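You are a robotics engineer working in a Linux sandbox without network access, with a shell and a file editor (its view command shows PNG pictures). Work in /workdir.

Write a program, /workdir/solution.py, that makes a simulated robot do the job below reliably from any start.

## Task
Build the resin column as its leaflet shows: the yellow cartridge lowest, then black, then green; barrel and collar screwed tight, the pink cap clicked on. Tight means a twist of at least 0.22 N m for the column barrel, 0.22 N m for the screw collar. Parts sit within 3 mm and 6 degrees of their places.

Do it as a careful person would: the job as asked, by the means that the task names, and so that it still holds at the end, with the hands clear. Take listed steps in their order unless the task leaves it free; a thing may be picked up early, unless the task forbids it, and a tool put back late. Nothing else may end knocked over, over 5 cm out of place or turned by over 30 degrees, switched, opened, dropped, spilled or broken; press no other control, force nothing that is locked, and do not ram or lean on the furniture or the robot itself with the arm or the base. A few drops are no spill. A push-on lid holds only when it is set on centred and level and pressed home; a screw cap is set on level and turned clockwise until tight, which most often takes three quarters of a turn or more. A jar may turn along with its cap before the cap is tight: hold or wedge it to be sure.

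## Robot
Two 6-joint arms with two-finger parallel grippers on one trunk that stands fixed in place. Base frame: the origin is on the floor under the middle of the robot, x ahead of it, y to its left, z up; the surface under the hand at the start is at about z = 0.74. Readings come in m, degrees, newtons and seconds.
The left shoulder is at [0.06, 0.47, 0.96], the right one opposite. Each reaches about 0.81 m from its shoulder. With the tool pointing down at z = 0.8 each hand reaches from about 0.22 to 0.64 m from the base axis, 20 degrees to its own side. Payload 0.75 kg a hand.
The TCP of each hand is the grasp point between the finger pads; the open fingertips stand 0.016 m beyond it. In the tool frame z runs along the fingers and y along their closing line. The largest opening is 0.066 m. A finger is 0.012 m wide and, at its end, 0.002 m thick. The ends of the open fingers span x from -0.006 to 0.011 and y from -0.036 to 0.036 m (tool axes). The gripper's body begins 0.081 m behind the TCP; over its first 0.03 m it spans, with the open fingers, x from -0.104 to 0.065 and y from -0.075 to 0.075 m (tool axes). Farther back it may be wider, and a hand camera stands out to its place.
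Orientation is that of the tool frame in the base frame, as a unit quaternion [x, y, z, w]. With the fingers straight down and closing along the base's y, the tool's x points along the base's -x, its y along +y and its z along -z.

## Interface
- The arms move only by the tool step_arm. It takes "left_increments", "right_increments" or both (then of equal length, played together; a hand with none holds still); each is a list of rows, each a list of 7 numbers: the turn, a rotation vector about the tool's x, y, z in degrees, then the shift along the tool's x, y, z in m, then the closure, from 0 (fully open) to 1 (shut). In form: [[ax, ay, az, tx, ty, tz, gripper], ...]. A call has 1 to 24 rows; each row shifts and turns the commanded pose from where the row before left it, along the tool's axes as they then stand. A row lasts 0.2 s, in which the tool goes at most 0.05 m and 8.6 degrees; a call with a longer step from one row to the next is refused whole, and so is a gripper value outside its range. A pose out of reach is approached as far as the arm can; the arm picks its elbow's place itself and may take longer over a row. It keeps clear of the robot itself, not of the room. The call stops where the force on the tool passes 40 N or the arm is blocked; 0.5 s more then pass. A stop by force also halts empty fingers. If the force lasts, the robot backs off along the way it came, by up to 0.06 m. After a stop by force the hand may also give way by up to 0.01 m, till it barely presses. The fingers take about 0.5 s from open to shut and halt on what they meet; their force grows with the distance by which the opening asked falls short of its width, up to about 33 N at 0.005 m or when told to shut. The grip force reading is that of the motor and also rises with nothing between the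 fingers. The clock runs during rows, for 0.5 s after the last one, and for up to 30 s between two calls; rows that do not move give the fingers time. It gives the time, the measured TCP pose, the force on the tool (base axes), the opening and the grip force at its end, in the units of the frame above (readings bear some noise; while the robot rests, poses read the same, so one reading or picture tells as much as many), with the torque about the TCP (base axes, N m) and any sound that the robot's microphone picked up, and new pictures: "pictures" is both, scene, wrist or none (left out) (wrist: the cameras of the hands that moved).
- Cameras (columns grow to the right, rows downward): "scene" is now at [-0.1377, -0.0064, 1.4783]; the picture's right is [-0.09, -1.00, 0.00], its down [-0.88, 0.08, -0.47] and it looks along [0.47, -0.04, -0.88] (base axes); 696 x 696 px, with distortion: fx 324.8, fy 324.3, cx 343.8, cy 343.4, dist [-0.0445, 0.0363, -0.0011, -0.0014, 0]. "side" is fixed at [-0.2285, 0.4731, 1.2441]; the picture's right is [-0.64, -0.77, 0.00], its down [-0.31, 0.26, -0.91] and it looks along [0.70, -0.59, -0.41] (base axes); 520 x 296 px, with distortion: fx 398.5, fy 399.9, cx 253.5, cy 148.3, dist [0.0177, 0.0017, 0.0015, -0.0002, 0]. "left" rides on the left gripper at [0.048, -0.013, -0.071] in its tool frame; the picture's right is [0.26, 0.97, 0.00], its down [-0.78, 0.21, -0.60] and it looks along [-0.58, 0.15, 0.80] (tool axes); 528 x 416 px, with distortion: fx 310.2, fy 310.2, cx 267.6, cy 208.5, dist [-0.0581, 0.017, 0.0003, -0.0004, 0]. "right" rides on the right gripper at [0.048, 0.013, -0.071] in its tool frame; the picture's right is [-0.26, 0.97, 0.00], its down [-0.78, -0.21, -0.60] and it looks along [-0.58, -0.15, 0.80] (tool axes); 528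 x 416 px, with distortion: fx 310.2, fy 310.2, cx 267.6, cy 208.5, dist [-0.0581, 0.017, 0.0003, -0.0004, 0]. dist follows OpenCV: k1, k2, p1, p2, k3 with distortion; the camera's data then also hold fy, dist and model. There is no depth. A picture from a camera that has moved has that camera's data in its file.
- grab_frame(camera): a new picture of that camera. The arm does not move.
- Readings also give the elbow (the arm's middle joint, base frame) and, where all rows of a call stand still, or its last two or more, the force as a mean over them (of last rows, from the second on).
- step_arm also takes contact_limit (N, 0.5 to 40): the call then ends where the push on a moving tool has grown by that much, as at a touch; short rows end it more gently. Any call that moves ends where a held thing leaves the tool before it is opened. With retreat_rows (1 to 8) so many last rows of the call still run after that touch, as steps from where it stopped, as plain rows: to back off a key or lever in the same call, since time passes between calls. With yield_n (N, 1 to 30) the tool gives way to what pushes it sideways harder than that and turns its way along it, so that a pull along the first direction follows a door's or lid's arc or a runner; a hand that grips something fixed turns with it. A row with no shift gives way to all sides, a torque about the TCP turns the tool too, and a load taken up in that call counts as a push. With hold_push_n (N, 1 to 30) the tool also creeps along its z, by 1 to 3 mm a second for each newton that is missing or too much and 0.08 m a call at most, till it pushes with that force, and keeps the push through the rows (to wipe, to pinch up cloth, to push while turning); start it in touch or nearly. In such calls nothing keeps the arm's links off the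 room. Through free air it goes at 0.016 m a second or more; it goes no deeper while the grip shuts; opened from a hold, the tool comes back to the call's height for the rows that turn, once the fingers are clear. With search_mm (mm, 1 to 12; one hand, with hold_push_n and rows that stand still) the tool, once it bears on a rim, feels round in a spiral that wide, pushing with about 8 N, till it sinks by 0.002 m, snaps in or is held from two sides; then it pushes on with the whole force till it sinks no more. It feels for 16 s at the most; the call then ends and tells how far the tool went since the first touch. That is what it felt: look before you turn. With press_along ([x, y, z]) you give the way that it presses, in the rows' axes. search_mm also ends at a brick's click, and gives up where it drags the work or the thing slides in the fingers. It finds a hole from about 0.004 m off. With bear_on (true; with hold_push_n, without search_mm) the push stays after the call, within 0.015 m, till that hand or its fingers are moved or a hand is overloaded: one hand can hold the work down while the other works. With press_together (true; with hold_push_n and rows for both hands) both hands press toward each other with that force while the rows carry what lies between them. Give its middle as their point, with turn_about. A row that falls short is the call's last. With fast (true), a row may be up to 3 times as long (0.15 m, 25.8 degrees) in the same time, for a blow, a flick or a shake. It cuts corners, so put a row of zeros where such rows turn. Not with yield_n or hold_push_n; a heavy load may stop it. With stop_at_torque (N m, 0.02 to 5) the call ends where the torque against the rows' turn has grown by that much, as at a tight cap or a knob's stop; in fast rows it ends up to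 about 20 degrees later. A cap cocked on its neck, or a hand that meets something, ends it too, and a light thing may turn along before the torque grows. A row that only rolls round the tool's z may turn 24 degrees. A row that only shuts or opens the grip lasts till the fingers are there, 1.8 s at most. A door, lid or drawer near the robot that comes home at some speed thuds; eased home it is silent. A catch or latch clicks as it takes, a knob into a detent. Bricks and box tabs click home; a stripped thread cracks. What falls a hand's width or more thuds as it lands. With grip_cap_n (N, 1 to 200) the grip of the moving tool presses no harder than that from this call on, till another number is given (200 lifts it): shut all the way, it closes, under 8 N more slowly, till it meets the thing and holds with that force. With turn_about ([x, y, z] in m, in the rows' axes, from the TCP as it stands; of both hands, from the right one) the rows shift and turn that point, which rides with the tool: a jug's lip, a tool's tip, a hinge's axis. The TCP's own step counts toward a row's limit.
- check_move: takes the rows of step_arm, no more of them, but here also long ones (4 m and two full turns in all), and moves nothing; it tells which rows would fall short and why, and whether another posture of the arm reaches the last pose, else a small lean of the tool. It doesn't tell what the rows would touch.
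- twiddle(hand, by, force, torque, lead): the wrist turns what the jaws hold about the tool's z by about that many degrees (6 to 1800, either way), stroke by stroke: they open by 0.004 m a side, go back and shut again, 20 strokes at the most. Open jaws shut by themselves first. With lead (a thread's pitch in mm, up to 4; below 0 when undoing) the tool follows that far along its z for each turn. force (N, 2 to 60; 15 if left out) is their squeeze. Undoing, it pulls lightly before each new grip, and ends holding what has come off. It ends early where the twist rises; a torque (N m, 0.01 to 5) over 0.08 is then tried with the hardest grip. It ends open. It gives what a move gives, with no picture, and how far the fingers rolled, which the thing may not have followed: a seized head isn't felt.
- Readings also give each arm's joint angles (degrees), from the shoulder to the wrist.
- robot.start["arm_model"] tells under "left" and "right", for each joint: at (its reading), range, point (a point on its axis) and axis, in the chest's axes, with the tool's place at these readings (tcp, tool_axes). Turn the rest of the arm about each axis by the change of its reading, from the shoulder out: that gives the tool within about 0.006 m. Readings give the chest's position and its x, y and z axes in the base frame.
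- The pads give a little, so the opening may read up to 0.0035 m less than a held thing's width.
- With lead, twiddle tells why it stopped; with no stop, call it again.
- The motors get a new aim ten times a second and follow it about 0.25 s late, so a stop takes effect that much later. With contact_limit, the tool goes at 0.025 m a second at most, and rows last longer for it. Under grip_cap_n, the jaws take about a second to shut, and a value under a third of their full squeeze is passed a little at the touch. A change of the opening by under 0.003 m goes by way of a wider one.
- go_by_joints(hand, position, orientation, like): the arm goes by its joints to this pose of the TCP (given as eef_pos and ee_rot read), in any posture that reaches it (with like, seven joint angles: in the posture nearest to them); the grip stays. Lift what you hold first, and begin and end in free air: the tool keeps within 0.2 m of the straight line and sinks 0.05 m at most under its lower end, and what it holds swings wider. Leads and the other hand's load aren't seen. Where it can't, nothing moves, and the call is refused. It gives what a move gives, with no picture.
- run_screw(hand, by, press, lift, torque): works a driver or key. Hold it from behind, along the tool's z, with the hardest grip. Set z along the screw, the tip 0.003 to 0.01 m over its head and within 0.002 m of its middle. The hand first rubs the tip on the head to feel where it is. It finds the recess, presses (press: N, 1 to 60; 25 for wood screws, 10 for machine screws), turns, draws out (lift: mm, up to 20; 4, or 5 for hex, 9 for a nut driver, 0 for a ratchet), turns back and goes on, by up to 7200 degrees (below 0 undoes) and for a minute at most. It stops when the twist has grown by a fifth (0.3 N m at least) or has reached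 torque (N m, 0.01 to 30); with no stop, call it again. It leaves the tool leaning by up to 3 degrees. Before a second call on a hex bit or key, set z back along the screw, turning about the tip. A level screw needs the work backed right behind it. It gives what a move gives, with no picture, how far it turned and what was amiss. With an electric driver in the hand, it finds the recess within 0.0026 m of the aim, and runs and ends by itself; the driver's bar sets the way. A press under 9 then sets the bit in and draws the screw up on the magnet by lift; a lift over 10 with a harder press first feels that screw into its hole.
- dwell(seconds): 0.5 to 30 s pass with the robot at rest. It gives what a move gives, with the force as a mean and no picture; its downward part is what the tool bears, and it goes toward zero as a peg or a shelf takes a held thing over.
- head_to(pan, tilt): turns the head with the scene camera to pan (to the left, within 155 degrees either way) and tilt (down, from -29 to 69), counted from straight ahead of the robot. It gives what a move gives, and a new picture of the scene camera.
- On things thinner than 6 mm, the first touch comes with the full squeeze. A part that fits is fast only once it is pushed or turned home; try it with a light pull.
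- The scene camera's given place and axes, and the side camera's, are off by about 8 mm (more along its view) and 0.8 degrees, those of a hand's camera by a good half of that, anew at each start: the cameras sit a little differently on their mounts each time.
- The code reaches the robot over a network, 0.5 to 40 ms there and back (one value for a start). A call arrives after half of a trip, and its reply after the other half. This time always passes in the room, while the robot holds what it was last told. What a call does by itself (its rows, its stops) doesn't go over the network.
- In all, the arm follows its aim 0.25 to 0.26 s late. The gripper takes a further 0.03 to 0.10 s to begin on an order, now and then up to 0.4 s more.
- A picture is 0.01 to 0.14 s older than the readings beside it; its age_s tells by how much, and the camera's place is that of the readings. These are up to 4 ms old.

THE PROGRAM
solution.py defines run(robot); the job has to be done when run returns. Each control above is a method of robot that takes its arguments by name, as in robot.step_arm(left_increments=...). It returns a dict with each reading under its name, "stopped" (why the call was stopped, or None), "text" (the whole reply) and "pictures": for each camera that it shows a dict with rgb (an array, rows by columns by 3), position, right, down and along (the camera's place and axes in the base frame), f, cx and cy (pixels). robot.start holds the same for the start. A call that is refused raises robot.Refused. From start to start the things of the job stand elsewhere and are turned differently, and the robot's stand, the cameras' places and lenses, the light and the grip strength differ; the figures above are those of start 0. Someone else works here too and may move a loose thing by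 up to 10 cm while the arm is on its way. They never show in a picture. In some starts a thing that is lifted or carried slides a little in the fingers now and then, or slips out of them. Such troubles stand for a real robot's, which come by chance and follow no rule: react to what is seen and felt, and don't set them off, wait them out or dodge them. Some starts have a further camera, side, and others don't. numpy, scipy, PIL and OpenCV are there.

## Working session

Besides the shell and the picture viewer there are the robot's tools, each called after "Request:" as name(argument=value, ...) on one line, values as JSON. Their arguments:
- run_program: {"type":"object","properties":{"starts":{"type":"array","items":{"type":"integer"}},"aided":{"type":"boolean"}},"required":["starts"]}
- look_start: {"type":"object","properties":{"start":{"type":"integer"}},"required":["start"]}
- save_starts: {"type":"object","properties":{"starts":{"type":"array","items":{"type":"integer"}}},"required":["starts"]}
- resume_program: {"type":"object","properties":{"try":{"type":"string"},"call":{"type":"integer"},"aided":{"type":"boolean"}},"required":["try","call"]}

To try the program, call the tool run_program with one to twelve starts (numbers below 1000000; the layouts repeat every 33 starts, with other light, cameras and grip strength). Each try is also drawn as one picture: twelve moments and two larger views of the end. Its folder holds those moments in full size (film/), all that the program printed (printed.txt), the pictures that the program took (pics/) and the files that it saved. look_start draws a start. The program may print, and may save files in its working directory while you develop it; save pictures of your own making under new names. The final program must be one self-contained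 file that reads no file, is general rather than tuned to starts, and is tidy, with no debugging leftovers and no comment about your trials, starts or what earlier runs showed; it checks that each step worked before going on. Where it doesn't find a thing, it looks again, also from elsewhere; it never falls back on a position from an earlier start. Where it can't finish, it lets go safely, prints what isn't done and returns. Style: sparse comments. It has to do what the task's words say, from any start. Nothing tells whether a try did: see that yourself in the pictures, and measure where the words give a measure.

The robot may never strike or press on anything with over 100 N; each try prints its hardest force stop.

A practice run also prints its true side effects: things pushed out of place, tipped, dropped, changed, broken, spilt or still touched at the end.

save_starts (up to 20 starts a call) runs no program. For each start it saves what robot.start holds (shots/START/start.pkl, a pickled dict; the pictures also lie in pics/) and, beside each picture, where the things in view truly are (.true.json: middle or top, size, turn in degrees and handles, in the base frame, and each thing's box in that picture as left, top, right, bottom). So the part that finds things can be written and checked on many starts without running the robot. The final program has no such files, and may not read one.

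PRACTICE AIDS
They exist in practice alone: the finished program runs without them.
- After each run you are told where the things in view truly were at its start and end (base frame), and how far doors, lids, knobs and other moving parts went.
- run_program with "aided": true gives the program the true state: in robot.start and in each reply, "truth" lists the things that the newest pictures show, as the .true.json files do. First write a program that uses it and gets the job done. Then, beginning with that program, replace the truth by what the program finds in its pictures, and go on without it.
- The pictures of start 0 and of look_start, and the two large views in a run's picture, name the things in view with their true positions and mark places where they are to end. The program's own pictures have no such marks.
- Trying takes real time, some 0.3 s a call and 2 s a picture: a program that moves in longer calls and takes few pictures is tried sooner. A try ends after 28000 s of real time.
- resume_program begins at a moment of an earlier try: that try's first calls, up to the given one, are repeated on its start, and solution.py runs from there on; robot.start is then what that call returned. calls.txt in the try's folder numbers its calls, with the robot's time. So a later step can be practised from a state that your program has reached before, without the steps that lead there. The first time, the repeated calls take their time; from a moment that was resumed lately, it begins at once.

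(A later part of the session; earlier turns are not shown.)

Request:
run_program(starts=[323,328,331,312,308,317,325,327,300,318,303,304], aided=false)

```text
start 323: the program ran to its end; ended at 991 s after 457 calls; force stops 0; side effects: none; picture: runs/045_start323/film.png
truly, at the start (base frame, m): large frit middle [0.47, 0.135, 0.761], turned -90.0 degrees; seal ring middle [0.47, -0.095, 0.76], turned -90.0 degrees; resin cartridge middle [0.517, -0.179, 0.763], turned 28.0 degrees; carbon cartridge middle [0.583, 0.112, 0.764], turned -73.0 degrees; guard cartridge middle [0.452, -0.195, 0.763], turned 41.0 degrees; small frit middle [0.47, 0.22, 0.761], turned -90.0 degrees; column head middle [0.54, 0.22, 0.77], turned -90.0 degrees; column barrel middle [0.65, 0.163, 0.802], turned 179.0 degrees; screw collar middle [0.639, -0.129, 0.758], turned -85.0 degrees; luer cap middle [0.49, 0.088, 0.757], turned -76.0 degrees; column kit board middle [0.54, 0.02, 0.75], turned -90.0 degrees; column foot middle [0.57, 0.02, 0.778], turned -90.0 degrees; folded scrub top middle [0.559, -0.424, 0.769], turned -89.0 degrees; folded scrub top middle [0.576, -0.419, 0.749], turned -91.0 degrees; gold sample pot middle [0.585, 0.82, 0.748], turned -90.0 degrees; brown mailer right inner wall middle [0.501, 0.922, 0.741], turned to 0.0 degrees (shut 90.0, open 0.0)
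truly, at the end (base frame, m): large frit middle [0.565, 0.024, 0.796], turned -41.0 degrees; seal ring middle [0.564, 0.024, 0.8], turned -72.0 degrees; resin cartridge middle [0.564, 0.024, 0.816], turned 88.0 degrees; carbon cartridge middle [0.564, 0.023, 0.846], turned -94.0 degrees; guard cartridge middle [0.565, 0.024, 0.876], turned 171.0 degrees; small frit middle [0.565, 0.024, 0.893], turned -174.0 degrees; column head middle [0.564, 0.024, 0.918], turned 178.0 degrees; column barrel middle [0.564, 0.024, 0.854], turned 177.0 degrees; screw collar middle [0.564, 0.024, 0.905], turned -43.0 degrees; luer cap middle [0.564, 0.024, 0.939], turned -146.0 degrees; folded scrub top middle [0.559, -0.424, 0.769], turned -89.0 degrees; folded scrub top middle [0.576, -0.419, 0.749], turned -91.0 degrees; blue scrub top middle [0.57, 0.485, 0.758]
truly, parts that move: brown mailer right inner wall turns from 90 (shut) to 0 (open) degrees: 0 at the start, 0 to 0 on the way, 0 at the end; brown mailer right wall top turns from 90 (shut) to 0 (open) degrees: 0 at the start, 0 to 0 on the way, 0 at the end; brown mailer right front ear turns from 90 (shut) to 0 (open) degrees: -0 at the start, -0 to -0 on the way, -0 at the end
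the column has crept away
The column is built.

start 328: the program ran to its end; ended at 1296 s after 480 calls; force stops 0; side effects: none; picture: runs/045_start328/film.png
truly, at the start (base frame, m): large frit middle [0.42, 0.085, 0.761], turned -90.0 degrees; seal ring middle [0.42, -0.146, 0.76], turned -90.0 degrees; resin cartridge middle [0.331, 0.05, 0.755], turned 49.0 degrees; carbon cartridge middle [0.338, -0.027, 0.755], turned 56.0 degrees; guard cartridge middle [0.357, 0.124, 0.764], turned 108.0 degrees; small frit middle [0.42, 0.17, 0.761], turned -90.0 degrees; column head middle [0.407, -0.014, 0.77], turned 144.0 degrees; column barrel middle [0.561, -0.15, 0.801], turned -64.0 degrees; screw collar middle [0.583, 0.103, 0.759], turned -5.0 degrees; luer cap middle [0.46, -0.206, 0.756], turned 77.0 degrees; column foot middle [0.52, -0.03, 0.778], turned -90.0 degrees; column kit board middle [0.49, -0.031, 0.75], turned -90.0 degrees
truly, at the end (base frame, m): large frit middle [0.519, -0.034, 0.796], turned -88.0 degrees; seal ring middle [0.519, -0.034, 0.8], turned -134.0 degrees; resin cartridge middle [0.52, -0.033, 0.816], turned 61.0 degrees; carbon cartridge middle [0.519, -0.033, 0.846], turned 83.0 degrees; guard cartridge middle [0.519, -0.034, 0.876], turned 116.0 degrees; small frit middle [0.519, -0.034, 0.893], turned 17.0 degrees; column head middle [0.519, -0.033, 0.918], turned 94.0 degrees; column barrel middle [0.519, -0.033, 0.854], turned -34.0 degrees; screw collar middle [0.519, -0.033, 0.905], turned 40.0 degrees; luer cap middle [0.519, -0.033, 0.939], turned 29.0 degrees; blue scrub top middle [0.521, 0.435, 0.758]; folded scrub top middle [0.509, -0.474, 0.769], turned -89.0 degrees; folded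 scrub top middle [0.526, -0.469, 0.749], turned -91.0 degrees
the seal ring sits askew in the fingers
the green cartridge is not where it was
the green cartridge is not where it was
the green cartridge is not where it was
the green cartridge is not where it was
the green cartridge is not where it was
the green cartridge is not where it was
The column is built.

start 331: the program ran to its end; ended at 940 s after 386 calls; force stops 0; side effects: none; picture: runs/045_start331/film.png
truly, at the start (base frame, m): large frit middle [0.37, 0.135, 0.761], turned -90.0 degrees; seal ring middle [0.37, -0.095, 0.76], turned -90.0 degrees; resin cartridge middle [0.365, 0.004, 0.764], turned 154.0 degrees; carbon cartridge middle [0.318, 0.199, 0.764], turned -129.0 degrees; guard cartridge middle [0.29, -0.138, 0.759], turned 25.0 degrees; small frit middle [0.37, 0.22, 0.761], turned -90.0 degrees; column head middle [0.44, 0.22, 0.77], turned -90.0 degrees; column barrel middle [0.528, 0.18, 0.802], turned -134.0 degrees; screw collar middle [0.506, -0.166, 0.758], turned 71.0 degrees; luer cap middle [0.508, -0.088, 0.756], turned 75.0 degrees; column foot middle [0.47, 0.02, 0.778], turned -90.0 degrees; column kit board middle [0.44, 0.02, 0.75], turned -90.0 degrees
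truly, at the end (base frame, m): large frit middle [0.469, 0.021, 0.797], turned -84.0 degrees; seal ring middle [0.469, 0.022, 0.8], turned -82.0 degrees; resin cartridge middle [0.468, 0.023, 0.817], turned 163.0 degrees; carbon cartridge middle [0.469, 0.021, 0.847], turned 154.0 degrees; guard cartridge middle [0.469, 0.022, 0.876], turned -105.0 degrees; small frit middle [0.469, 0.022, 0.893], turned -176.0 degrees; column head middle [0.468, 0.021, 0.918], turned -156.0 degrees; column barrel middle [0.469, 0.022, 0.854], turned -110.0 degrees; screw collar middle [0.469, 0.022, 0.905], turned 45.0 degrees; luer cap middle [0.468, 0.021, 0.94], turned 74.0 degrees; folded scrub top middle [0.459, -0.424, 0.769], turned -89.0 degrees; folded scrub top middle [0.476, -0.419, 0.749], turned -91.0 degrees; blue scrub top middle [0.47, 0.485, 0.758]
stopped in row 13 (right hand): the held thing left the tool; the commanded pose is now the measured one
The column is built.

start 312: the program ran to its end; ended at 958 s after 414 calls; force stops 0; side effects: none; picture: runs/045_start312/film.png
truly, at the start (base frame, m): large frit middle [0.42, 0.135, 0.76], turned -90.0 degrees; seal ring middle [0.42, -0.095, 0.76], turned -90.0 degrees; resin cartridge middle [0.366, 0.044, 0.763], turned -24.0 degrees; carbon cartridge middle [0.481, 0.221, 0.763], turned -122.0 degrees; guard cartridge middle [0.362, -0.198, 0.763], turned -135.0 degrees; small frit middle [0.42, 0.22, 0.76], turned -90.0 degrees; column head middle [0.6, 0.117, 0.769], turned -133.0 degrees; column barrel middle [0.57, 0.22, 0.801], turned -90.0 degrees; screw collar middle [0.497, -0.17, 0.758], turned -83.0 degrees; luer cap middle [0.438, 0.042, 0.756], turned 178.0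 degrees; column foot middle [0.52, 0.02, 0.777], turned -90.0 degrees; column kit board middle [0.49, 0.02, 0.749], turned -90.0 degrees; folded scrub top middle [0.509, -0.424, 0.769], turned -89.0 degrees; folded scrub top middle [0.526, -0.419, 0.749], turned -91.0 degrees; resin column leaflet middle [0.741, 0.029, 0.873], turned -89.0 degrees
truly, at the end (base frame, m): large frit middle [0.513, 0.022, 0.796], turned -45.0 degrees; seal ring middle [0.513, 0.022, 0.8], turned -74.0 degrees; resin cartridge middle [0.512, 0.023, 0.816], turned -64.0 degrees; carbon cartridge middle [0.513, 0.022, 0.846], turned 166.0 degrees; guard cartridge middle [0.513, 0.023, 0.876], turned -14.0 degrees; small frit middle [0.513, 0.023, 0.893], turned -172.0 degrees; column head middle [0.513, 0.023, 0.918], turned -171.0 degrees; column barrel middle [0.513, 0.023, 0.854], turned -88.0 degrees; screw collar middle [0.513, 0.023, 0.905], turned 24.0 degrees; luer cap middle [0.513, 0.023, 0.939], turned -147.0 degrees; folded scrub top middle [0.509, -0.424, 0.769], turned -89.0 degrees; folded scrub top middle [0.526, -0.419, 0.749], turned -91.0 degrees; blue scrub top middle [0.521, 0.485, 0.758]
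the black cartridge has moved
the small frit has moved
the column head has moved
The column is built.

start 308: the program ran to its end; ended at 1196 s after 526 calls; force stops 0; side effects: none; picture: runs/045_start308/film.png
truly, at the start (base frame, m): large frit middle [0.42, 0.135, 0.761], turned -90.0 degrees; seal ring middle [0.42, -0.095, 0.76], turned -90.0 degrees; resin cartridge middle [0.367, -0.04, 0.763], turned -57.0 degrees; carbon cartridge middle [0.586, 0.134, 0.764], turned 116.0 degrees; guard cartridge middle [0.367, -0.188, 0.763], turned -56.0 degrees; small frit middle [0.42, 0.219, 0.761], turned -90.0 degrees; column head middle [0.56, -0.083, 0.769], turned 46.0 degrees; column barrel middle [0.499, 0.12, 0.802], turned 12.0 degrees; screw collar middle [0.464, -0.206, 0.758], turned -7.0 degrees; luer cap middle [0.343, 0.059, 0.746], turned -38.0 degrees; column kit board middle [0.49, 0.02, 0.75], turned -90.0 degrees; column foot middle [0.52, 0.02, 0.778], turned -90.0 degrees; folded scrub top middle [0.509, -0.424, 0.769], turned -89.0 degrees; folded scrub top middle [0.526, -0.419, 0.749], turned -91.0 degrees; resin column leaflet middle [0.777, 0.048, 0.873], turned -93.0 degrees
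truly, at the end (base frame, m): large frit middle [0.517, 0.019, 0.796], turned -161.0 degrees; seal ring middle [0.516, 0.019, 0.8], turned -77.0 degrees; resin cartridge middle [0.517, 0.019, 0.816], turned 168.0 degrees; carbon cartridge middle [0.516, 0.019, 0.846], turned 101.0 degrees; guard cartridge middle [0.517, 0.019, 0.876], turned -176.0 degrees; small frit middle [0.517, 0.019, 0.893], turned -42.0 degrees; column head middle [0.517, 0.019, 0.918], turned 3.0 degrees; column barrel middle [0.517, 0.019, 0.854], turned 43.0 degrees; screw collar middle [0.517, 0.019, 0.905], turned -100.0 degrees; luer cap middle [0.517, 0.019, 0.939], turned 80.0 degrees; folded scrub top middle [0.509, -0.424, 0.769], turned -89.0 degrees; folded scrub top middle [0.526, -0.419, 0.749], turned -91.0 degrees; blue scrub top middle [0.52, 0.485, 0.758]
stopped in row 9 (left hand): the held thing left the tool; the commanded pose is now the measured one
the screw collar is not tight yet
The column is built.

start 317: the program ran to its end; ended at 1139 s after 484 calls; force stops 0; side effects: none; picture: runs/045_start317/film.png
truly, at the start (base frame, m): large frit middle [0.37, 0.085, 0.76], turned -90.0 degrees; seal ring middle [0.37, -0.145, 0.76], turned -90.0 degrees; resin cartridge middle [0.511, -0.168, 0.763], turned -130.0 degrees; carbon cartridge middle [0.507, 0.097, 0.764], turned -153.0 degrees; guard cartridge middle [0.336, -0.073, 0.763], turned -84.0 degrees; small frit middle [0.37, 0.17, 0.761], turned -90.0 degrees; column head middle [0.288, 0.134, 0.761], turned -106.0 degrees; column barrel middle [0.334, 0.014, 0.801], turned 33.0 degrees; screw collar middle [0.415, -0.228, 0.758], turned -69.0 degrees; luer cap middle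 [0.597, -0.008, 0.746], turned -90.0 degrees; column foot middle [0.47, -0.03, 0.777], turned -90.0 degrees; column kit board middle [0.44, -0.03, 0.749], turned -90.0 degrees; folded scrub top middle [0.459, -0.474, 0.769], turned -89.0 degrees; folded scrub top middle [0.476, -0.469, 0.749], turned -91.0 degrees; blue scrub top middle [0.47, 0.435, 0.758]; resin column leaflet middle [0.721, -0.026, 0.873], turned -89.0 degrees
truly, at the end (base frame, m): large frit middle [0.47, -0.028, 0.797], turned -38.0 degrees; seal ring middle [0.471, -0.028, 0.8], turned -89.0 degrees; resin cartridge middle [0.471, -0.028, 0.817], turned -113.0 degrees; carbon cartridge middle [0.471, -0.028, 0.847], turned -134.0 degrees; guard cartridge middle [0.471, -0.028, 0.877], turned -132.0 degrees; small frit middle [0.471, -0.028, 0.894], turned -22.0 degrees; column head middle [0.471, -0.028, 0.918], turned -150.0 degrees; column barrel middle [0.471, -0.027, 0.855], turned 45.0 degrees; screw collar middle [0.471, -0.028, 0.905], turned -104.0 degrees; luer cap middle [0.471, -0.028, 0.94], turned 109.0 degrees; blue scrub top middle [0.471, 0.435, 0.758]; folded scrub top middle [0.459, -0.474, 0.769], turned -89.0 degrees; folded scrub top middle [0.476, -0.469, 0.749], turned -91.0 degrees
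the column barrel is not tight yet
The column is built.

start 325: the program ran to its end; ended at 1075 s after 450 calls; force stops 0; side effects: none; picture: runs/045_start325/film.png
truly, at the start (base frame, m): large frit middle [0.42, 0.134, 0.76], turned -90.0 degrees; seal ring middle [0.42, -0.095, 0.76], turned -90.0 degrees; resin cartridge middle [0.39, 0.068, 0.763], turned -169.0 degrees; carbon cartridge middle [0.404, -0.043, 0.763], turned 1.0 degrees; guard cartridge middle [0.321, -0.054, 0.755], turned -133.0 degrees; small frit middle [0.42, 0.219, 0.76], turned -90.0 degrees; column head middle [0.342, 0.208, 0.765], turned 136.0 degrees; column barrel middle [0.591, 0.133, 0.801], turned 69.0 degrees; screw collar middle [0.531, -0.18, 0.758], turned -114.0 degrees; luer cap middle [0.638, -0.151, 0.746], turned 89.0 degrees; column foot middle [0.52, 0.02, 0.777], turned -90.0 degrees; column kit board middle [0.49, 0.02, 0.749], turned -90.0 degrees; folded scrub top middle [0.509, -0.424, 0.769], turned -89.0 degrees; folded scrub top middle [0.526, -0.419, 0.749], turned -91.0 degrees; resin column leaflet middle [0.771, 0.032, 0.873], turned -86.0 degrees
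truly, at the end (base frame, m): large frit middle [0.513, 0.024, 0.796], turned -150.0 degrees; seal ring middle [0.512, 0.024, 0.8], turned -75.0 degrees; resin cartridge middle [0.512, 0.025, 0.816], turned 166.0 degrees; carbon cartridge middle [0.513, 0.024, 0.846], turned 16.0 degrees; guard cartridge middle [0.513, 0.024, 0.876], turned -83.0 degrees; small frit middle [0.512, 0.025, 0.893], turned -168.0 degrees; column head middle [0.513, 0.024, 0.918], turned 167.0 degrees; column barrel middle [0.512, 0.024, 0.854], turned 72.0 degrees; screw collar middle [0.512, 0.024, 0.905], turned -94.0 degrees; luer cap middle [0.513, 0.024, 0.939], turned 105.0 degrees; folded scrub top middle [0.509, -0.424, 0.769], turned -89.0 degrees; folded scrub top middle [0.526, -0.419, 0.749], turned -91.0 degrees; blue scrub top middle [0.52, 0.485, 0.758]
the column barrel is not in the fingers
the yellow cartridge is not where it was
the small frit has moved
The column is built.

start 327: the program ran to its end; ended at 848 s after 333 calls; force stops 0; side effects: none; picture: runs/045_start327/film.png
truly, at the start (base frame, m): large frit middle [0.37, 0.285, 0.76], turned -90.0 degrees; seal ring middle [0.37, 0.055, 0.76], turned -90.0 degrees; resin cartridge middle [0.44, 0.07, 0.763], turned -122.0 degrees; carbon cartridge middle [0.352, -0.032, 0.763], turned -101.0 degrees; guard cartridge middle [0.276, 0.133, 0.756], turned 82.0 degrees; small frit middle [0.37, 0.37, 0.761], turned -90.0 degrees; column head middle [0.291, 0.187, 0.765], turned 144.0 degrees; column barrel middle [0.459, 0.315, 0.802], turned -161.0 degrees; screw collar middle [0.537, 0.032, 0.758], turned 51.0 degrees; luer cap middle [0.284, 0.049, 0.748], turned 17.0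 degrees; column foot middle [0.47, 0.17, 0.777], turned -90.0 degrees; column kit board middle [0.44, 0.17, 0.749], turned -90.0 degrees; folded scrub top middle [0.459, -0.274, 0.769], turned -89.0 degrees; folded scrub top middle [0.476, -0.269, 0.749], turned -91.0 degrees; resin column leaflet middle [0.716, 0.172, 0.873], turned -88.0 degrees; blue scrub top middle [0.47, 0.635, 0.758]
truly, at the end (base frame, m): large frit middle [0.469, 0.172, 0.797], turned -174.0 degrees; seal ring middle [0.469, 0.172, 0.8], turned -83.0 degrees; resin cartridge middle [0.469, 0.172, 0.817], turned -177.0 degrees; carbon cartridge middle [0.47, 0.172, 0.847], turned -94.0 degrees; guard cartridge middle [0.469, 0.172, 0.877], turned 27.0 degrees; small frit middle [0.469, 0.172, 0.894], turned 163.0 degrees; column head middle [0.47, 0.172, 0.918], turned -134.0 degrees; column barrel middle [0.469, 0.172, 0.855], turned -133.0 degrees; screw collar middle [0.469, 0.172, 0.905], turned 87.0 degrees; luer cap middle [0.47, 0.171, 0.94], turned 101.0 degrees; folded scrub top middle [0.459, -0.274, 0.769], turned -89.0 degrees; folded scrub top middle [0.476, -0.269, 0.749], turned -91.0 degrees; column foot middle [0.469, 0.172, 0.778], turned -91.0 degrees; column kit board middle [0.44, 0.172, 0.75], turned -90.0 degrees; blue scrub top middle [0.47, 0.635, 0.758]
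The column is built.

start 300: the program ran to its end; ended at 881 s after 350 calls; force stops 0; side effects: none; picture: runs/045_start300/film.png
truly, at the start (base frame, m): large frit middle [0.42, 0.235, 0.76], turned -90.0 degrees; seal ring middle [0.42, 0.005, 0.76], turned -90.0 degrees; resin cartridge middle [0.372, 0.162, 0.763], turned -178.0 degrees; carbon cartridge middle [0.596, 0.257, 0.764], turned -11.0 degrees; guard cartridge middle [0.383, -0.111, 0.763], turned -121.0 degrees; small frit middle [0.42, 0.319, 0.761], turned -90.0 degrees; column head middle [0.579, 0.322, 0.77], turned -45.0 degrees; column barrel middle [0.517, 0.24, 0.801], turned -177.0 degrees; screw collar middle [0.329, 0.08, 0.75], turned 174.0 degrees; luer cap middle [0.462, 0.218, 0.756], turned -109.0 degrees; blue scrub top middle [0.52, 0.585, 0.758]; column foot middle [0.52, 0.12, 0.777], turned -90.0 degrees; column kit board middle [0.49, 0.12, 0.749], turned -90.0 degrees; resin column leaflet middle [0.777, 0.118, 0.873], turned -82.0 degrees; folded scrub top middle [0.509, -0.324, 0.769], turned -89.0 degrees
truly, at the end (base frame, m): large frit middle [0.518, 0.122, 0.797], turned -96.0 degrees; seal ring middle [0.519, 0.123, 0.8], turned -69.0 degrees; resin cartridge middle [0.519, 0.123, 0.816], turned -161.0 degrees; carbon cartridge middle [0.519, 0.122, 0.846], turned -10.0 degrees; guard cartridge middle [0.519, 0.122, 0.876], turned -102.0 degrees; small frit middle [0.519, 0.122, 0.893], turned -159.0 degrees; column head middle [0.519, 0.122, 0.918], turned -71.0 degrees; column barrel middle [0.519, 0.122, 0.854], turned -147.0 degrees; screw collar middle [0.519, 0.122, 0.905], turned 177.0 degrees; luer cap middle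 [0.519, 0.122, 0.94], turned -145.0 degrees; folded scrub top middle [0.509, -0.324, 0.769], turned -89.0 degrees; folded scrub top middle [0.526, -0.319, 0.749], turned -91.0 degrees; blue scrub top middle [0.521, 0.585, 0.758]; column foot middle [0.519, 0.123, 0.778], turned -90.0 degrees; column kit board middle [0.489, 0.123, 0.75], turned -90.0 degrees
stopped in row 7 (left hand): the held thing left the tool; the commanded pose is now the measured one
The column is built.

start 318: the program ran to its end; ended at 1067 s after 500 calls; force stops 0; side effects: none; picture: runs/045_start318/film.png
truly, at the start (base frame, m): large frit middle [0.42, 0.085, 0.76], turned -90.0 degrees; seal ring middle [0.42, -0.145, 0.76], turned -90.0 degrees; resin cartridge middle [0.516, -0.191, 0.763], turned 97.0 degrees; carbon cartridge middle [0.336, 0.022, 0.755], turned 114.0 degrees; guard cartridge middle [0.413, -0.031, 0.763], turned 175.0 degrees; small frit middle [0.42, 0.17, 0.76], turned -90.0 degrees; column head middle [0.49, 0.071, 0.769], turned 55.0 degrees; column barrel middle [0.575, 0.134, 0.801], turned -141.0 degrees; screw collar middle [0.571, -0.127, 0.758], turned 170.0 degrees; luer cap middle [0.365, -0.108, 0.756], turned -112.0 degrees; column foot middle [0.52, -0.03, 0.777], turned -90.0 degrees; column kit board middle [0.49, -0.03, 0.749], turned -90.0 degrees; blue scrub top middle [0.521, 0.435, 0.758]
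truly, at the end (base frame, m): large frit middle [0.521, -0.035, 0.796], turned -117.0 degrees; seal ring middle [0.52, -0.035, 0.8], turned -145.0 degrees; resin cartridge middle [0.521, -0.035, 0.816], turned 56.0 degrees; carbon cartridge middle [0.521, -0.035, 0.846], turned 43.0 degrees; guard cartridge middle [0.521, -0.035, 0.876], turned -161.0 degrees; small frit middle [0.521, -0.035, 0.893], turned -4.0 degrees; column head middle [0.521, -0.035, 0.918], turned -9.0 degrees; column barrel middle [0.521, -0.034, 0.854], turned -117.0 degrees; screw collar middle [0.521, -0.035, 0.905], turned 155.0 degrees; luer cap middle [0.521, -0.035, 0.939], turned -170.0 degrees; folded scrub top middle [0.509, -0.474, 0.769], turned -89.0 degrees; blue scrub top middle [0.52, 0.435, 0.758]; folded scrub top middle [0.526, -0.469, 0.749], turned -91.0 degrees
the seal ring is not in the fingers
the seal ring is not in the fingers
stopped in row 1 (right hand): the held thing left the tool; the commanded pose is now the measured one
the small frit has moved
the column has crept away
The column is built.

start 303: the program ran to its end; ended at 1074 s after 446 calls; force stops 0; side effects: none; picture: runs/045_start303/film.png
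truly, at the start (base frame, m): large frit middle [0.42, 0.135, 0.761], turned -90.0 degrees; seal ring middle [0.42, -0.095, 0.76], turned -90.0 degrees; resin cartridge middle [0.318, 0.039, 0.755], turned -88.0 degrees; carbon cartridge middle [0.325, 0.11, 0.755], turned -68.0 degrees; guard cartridge middle [0.592, -0.064, 0.763], turned -91.0 degrees; small frit middle [0.42, 0.22, 0.761], turned -90.0 degrees; column head middle [0.391, 0.015, 0.77], turned -126.0 degrees; column barrel middle [0.527, 0.202, 0.802], turned 178.0 degrees; screw collar middle [0.519, -0.194, 0.758], turned -112.0 degrees; luer cap middle [0.344, -0.132, 0.748], turned 23.0 degrees; column kit board middle [0.49, 0.02, 0.75], turned -90.0 degrees; column foot middle [0.52, 0.02, 0.778], turned -90.0 degrees
truly, at the end (base frame, m): large frit middle [0.518, 0.022, 0.796], turned -146.0 degrees; seal ring middle [0.517, 0.022, 0.8], turned -90.0 degrees; resin cartridge middle [0.517, 0.023, 0.816], turned -133.0 degrees; carbon cartridge middle [0.518, 0.022, 0.846], turned 9.0 degrees; guard cartridge middle [0.518, 0.022, 0.876], turned -106.0 degrees; small frit middle [0.518, 0.022, 0.893], turned -38.0 degrees; column head middle [0.518, 0.022, 0.918], turned -154.0 degrees; column barrel middle [0.518, 0.023, 0.854], turned -151.0 degrees; screw collar middle [0.518, 0.023, 0.905], turned 13.0 degrees; luer cap middle [0.518, 0.022, 0.939], turned 9.0 degrees; folded scrub top middle [0.509, -0.424, 0.769], turned -89.0 degrees; folded scrub top middle [0.526, -0.419, 0.749], turned -91.0 degrees; blue scrub top middle [0.521, 0.485, 0.758]
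the column has crept away
the green cartridge is not where it was
The column is built.

start 304: the program ran to its end; ended at 912 s after 361 calls; force stops 0; side effects: none; picture: runs/045_start304/film.png
truly, at the start (base frame, m): large frit middle [0.37, 0.185, 0.761], turned -90.0 degrees; seal ring middle [0.37, -0.045, 0.76], turned -90.0 degrees; resin cartridge middle [0.393, -0.102, 0.763], turned -97.0 degrees; carbon cartridge middle [0.288, 0.149, 0.755], turned -177.0 degrees; guard cartridge middle [0.286, 0.07, 0.755], turned -43.0 degrees; small frit middle [0.37, 0.27, 0.761], turned -90.0 degrees; column head middle [0.288, 0.207, 0.761], turned 116.0 degrees; column barrel middle [0.445, 0.229, 0.802], turned -180.0 degrees; screw collar middle [0.301, -0.127, 0.757], turned -130.0 degrees; luer cap middle [0.553, 0.111, 0.757], turned 29.0 degrees; column foot middle [0.47, 0.07, 0.778], turned -90.0 degrees; column kit board middle [0.44, 0.07, 0.75], turned -90.0 degrees
truly, at the end (base frame, m): large frit middle [0.469, 0.072, 0.796], turned -131.0 degrees; seal ring middle [0.469, 0.072, 0.8], turned -75.0 degrees; resin cartridge middle [0.47, 0.072, 0.816], turned -80.0 degrees; carbon cartridge middle [0.469, 0.072, 0.846], turned -120.0 degrees; guard cartridge middle [0.47, 0.072, 0.876], turned -28.0 degrees; small frit middle [0.469, 0.072, 0.893], turned -43.0 degrees; column head middle [0.469, 0.072, 0.918], turned -171.0 degrees; column barrel middle [0.469, 0.072, 0.854], turned -166.0 degrees; screw collar middle [0.469, 0.072, 0.905], turned -17.0 degrees; luer cap middle [0.469, 0.072, 0.939], turned 61.0 degrees; folded scrub top middle [0.459, -0.374, 0.769], turned -89.0 degrees; folded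 scrub top middle [0.476, -0.369, 0.749], turned -91.0 degrees; blue scrub top middle [0.471, 0.535, 0.758]
The column is built.
```

```bash
cd /workdir && md5sum solution.py runs/045_start304/solution.py && python - <<'E'
import glob,cv2,numpy as np
fs=[f for f in sorted(glob.glob('/workdir/runs/045_start328/pics/*.png'),key=lambda f:int(f.split('/')[-1].split('_')[0])) if 'left' in f or 'right' in f]
n=[int(f.split('/')[-1].split('_')[0]) for f in fs]
print(' '.join('%d%s'%(k,f.split('_')[-1][0]) for k,f in zip(n,fs) if 215<k<345))
pick=[f for k,f in zip(n,fs) if 250<k<345][:24:2]
last=[[f for f in sorted(glob.glob('/workdir/runs/045_start%d/pics/*.png'%s),key=lambda f:int(f.split('/')[-1].split('_')[0])) if 'left' in f or 'right' in f][-1] for s in (328,318,325,308)]
ims=[]
for f in pick+last:
    im=cv2.resize(cv2.imread(f),(300,236)); cv2.putText(im,f.split('start')[1][:3]+' '+f.split('/')[-1][:-4],(4,16),0,.5,(0,255,255),1); ims.append(im)
while len(ims)%4: ims.append(ims[0]*0)
cv2.imwrite('/tmp/a.png',np.vstack([np.hstack(ims[i:i+4]) for i in range(0,len(ims),4)]))
E
```

```text
66b4a8ed76fad97e0a93d08216e34aa8  solution.py
66b4a8ed76fad97e0a93d08216e34aa8  runs/045_start304/solution.py
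218r 219r 220r 224r 225r 227r 232r 233r 234r 238r 239r 240r 247r 248r 249r 251r 252r 257r 259r 260r 262l 263l 264l 265l 267l 268l 269l 275l 277l 282l 283l 284l 285l 286l 287l 288l 289l 292l 293l 294l 295l 296l 297l 298l 300l 302l 303l 304l 305l 306l 307l 309l 310l 312l 313l 314l 315l 316l 317l 319l 320l 322l 323l 324l 325l 326l 327l 328l 330l 332l 333l 342l 344l
```

View /tmp/a.png

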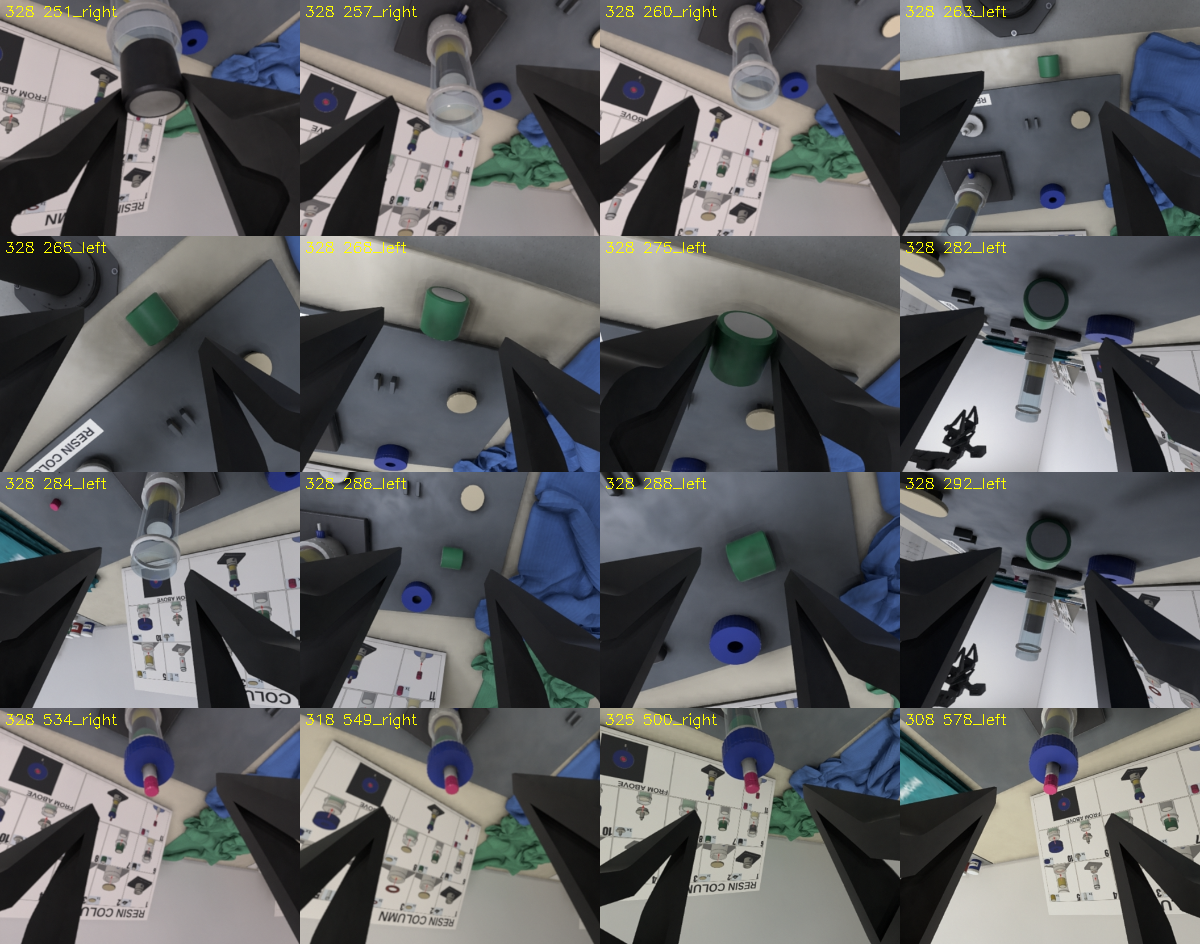

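```bash
cd /workdir && md5sum solution.py dev/solution_045.py && wc -l solution.py && python3 -m py_compile solution.py && echo compiled && grep -n -i -E "truth|open\(|pickle|imwrite|imread|\.save\(|np\.load|start0|debug" solution.py; grep -n "#" solution.py | head -60; ls -d */ | head -80
```

```text
66b4a8ed76fad97e0a93d08216e34aa8  solution.py
66b4a8ed76fad97e0a93d08216e34aa8  dev/solution_045.py
1741 solution.py
compiled
585:    def open(self, opening=FULL_OPENING, look=False):
596:        self.open(part.opening)
1234:        picture = arm.open(36, look=True)
11:# Lengths are in mm; poses are 4 x 4 matrices in the base frame.
272:# Middle and half range of red over green, blue over both, and lightness: logarithms, against the board's grey.
428:FRICTION = np.array([.13, .8, .33, .15, .17, .12])  # degrees by which a sliding joint trails its aim
429:STIFFNESS = np.array([92, 265, 227, 70, 165, 9.3])  # N m a radian
523:                turn, shift = x[3:].round(2), (x[:3] / 1000).round(4)  # the robot's own resolution
660:# Where each part is pinched: height on the part, its width there, depth behind the fingertips, force.
672:# Height of each part's underside in the finished column, over the foot's underside.
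677:# Height of the underside as the part meets what it goes into or over; the barrel's top for the others.
680:PITCH, RUN_DOWN = 2, 745  # of the threads: mm a turn, and the degrees that bring a part down on its seat
681:TIGHT = .29  # N m read at the wrist: the 0.22 that is asked for, and a margin for the reading's error
1135:            outward = unit(point - self.room.foot[:3, 3])  # a part that has toppled off the board points away from it
1165:        if part.shape is CARTRIDGE:  # the barrel's wall pales them
1174:# Views of the foot: distance, swing, tilt and roll. Views of the board: x, y (to the arm's side), swing and tilt.
1381:        if part.thin:  # a little deeper where there is air under it
1422:        # a disc just over the mouth is easily mixed up with the rim behind it
1500:        if np.linalg.norm((arm.pose - before)[:2, 3]) > 4.5:  # the closing fingers have drawn the hand aside
1670:        if not part.sure or part.leaning and not part.delivered:  # what leans may have slid down since
__pycache__/
data/
dev/
pics/
runs/
shots/
src/
start0/
```

View /tmp/a.png

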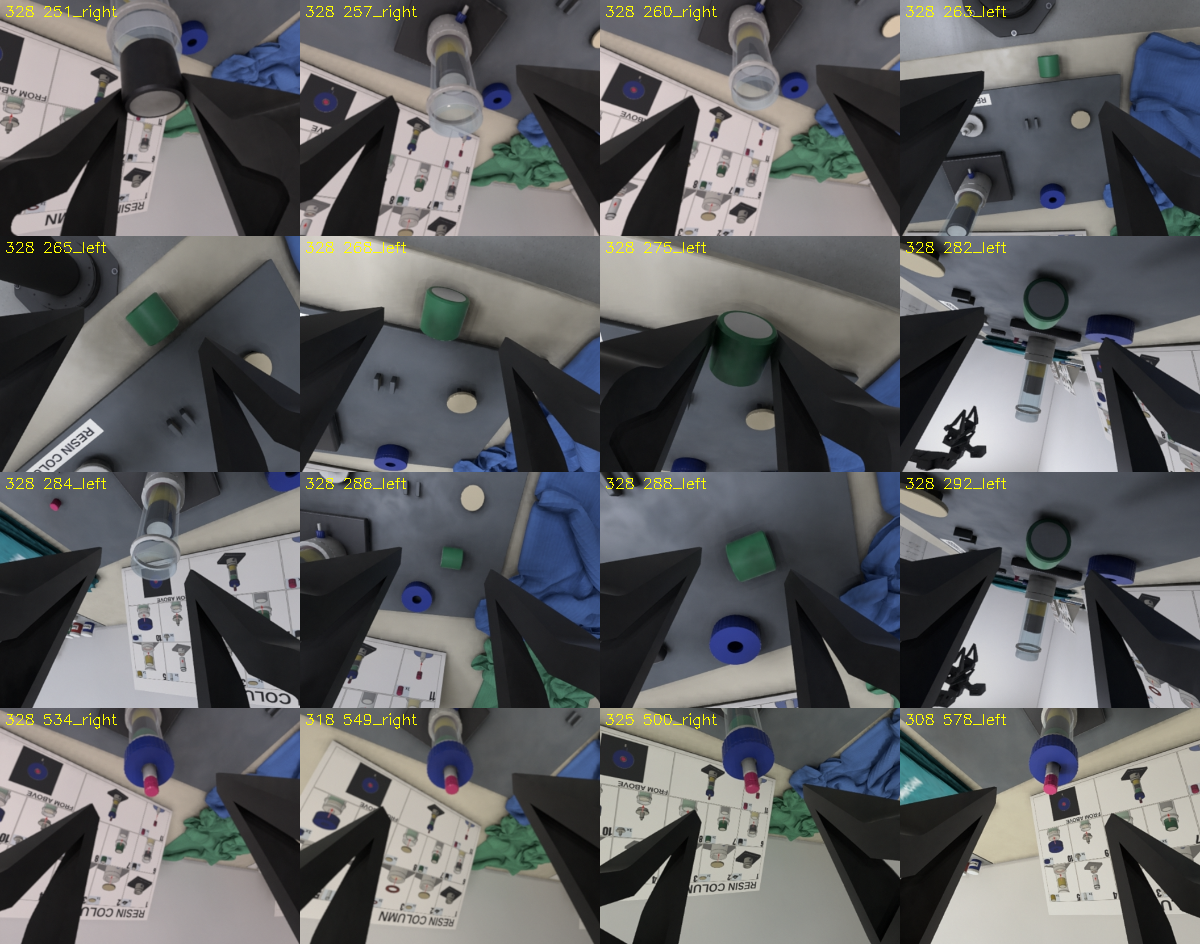

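```bash
cd /workdir && ls runs | tail -20; for d in $(ls -d runs/*045* 2>/dev/null); do if [ -f $d/printed.txt ]; then echo "=== $d"; cat $d/printed.txt | head -40; else for e in $d/*/; do echo "=== $e"; cat $e/printed.txt | head -40; done; fi; done
```

```text
042_start232
043_start218
043_start224
043_start229
043_start232
044_start114
044_start224
044_start232
045_start300
045_start303
045_start304
045_start308
045_start312
045_start317
045_start318
045_start323
045_start325
045_start327
045_start328
045_start331
=== runs/045_start300
stopped in row 7 (left hand): the held thing left the tool; the commanded pose is now the measured one
The column is built.
=== runs/045_start303
the column has crept away
the green cartridge is not where it was
The column is built.
=== runs/045_start304
The column is built.
=== runs/045_start308
stopped in row 9 (left hand): the held thing left the tool; the commanded pose is now the measured one
the screw collar is not tight yet
The column is built.
=== runs/045_start312
the black cartridge has moved
the small frit has moved
the column head has moved
The column is built.
=== runs/045_start317
the column barrel is not tight yet
The column is built.
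=== runs/045_start318
the seal ring is not in the fingers
the seal ring is not in the fingers
stopped in row 1 (right hand): the held thing left the tool; the commanded pose is now the measured one
the small frit has moved
the column has crept away
The column is built.
=== runs/045_start323
the column has crept away
The column is built.
=== runs/045_start325
the column barrel is not in the fingers
the yellow cartridge is not where it was
the small frit has moved
The column is built.
=== runs/045_start327
The column is built.
=== runs/045_start328
the seal ring sits askew in the fingers
the green cartridge is not where it was
the green cartridge is not where it was
the green cartridge is not where it was
the green cartridge is not where it was
the green cartridge is not where it was
the green cartridge is not where it was
The column is built.
=== runs/045_start331
stopped in row 13 (right hand): the held thing left the tool; the commanded pose is now the measured one
The column is built.
```

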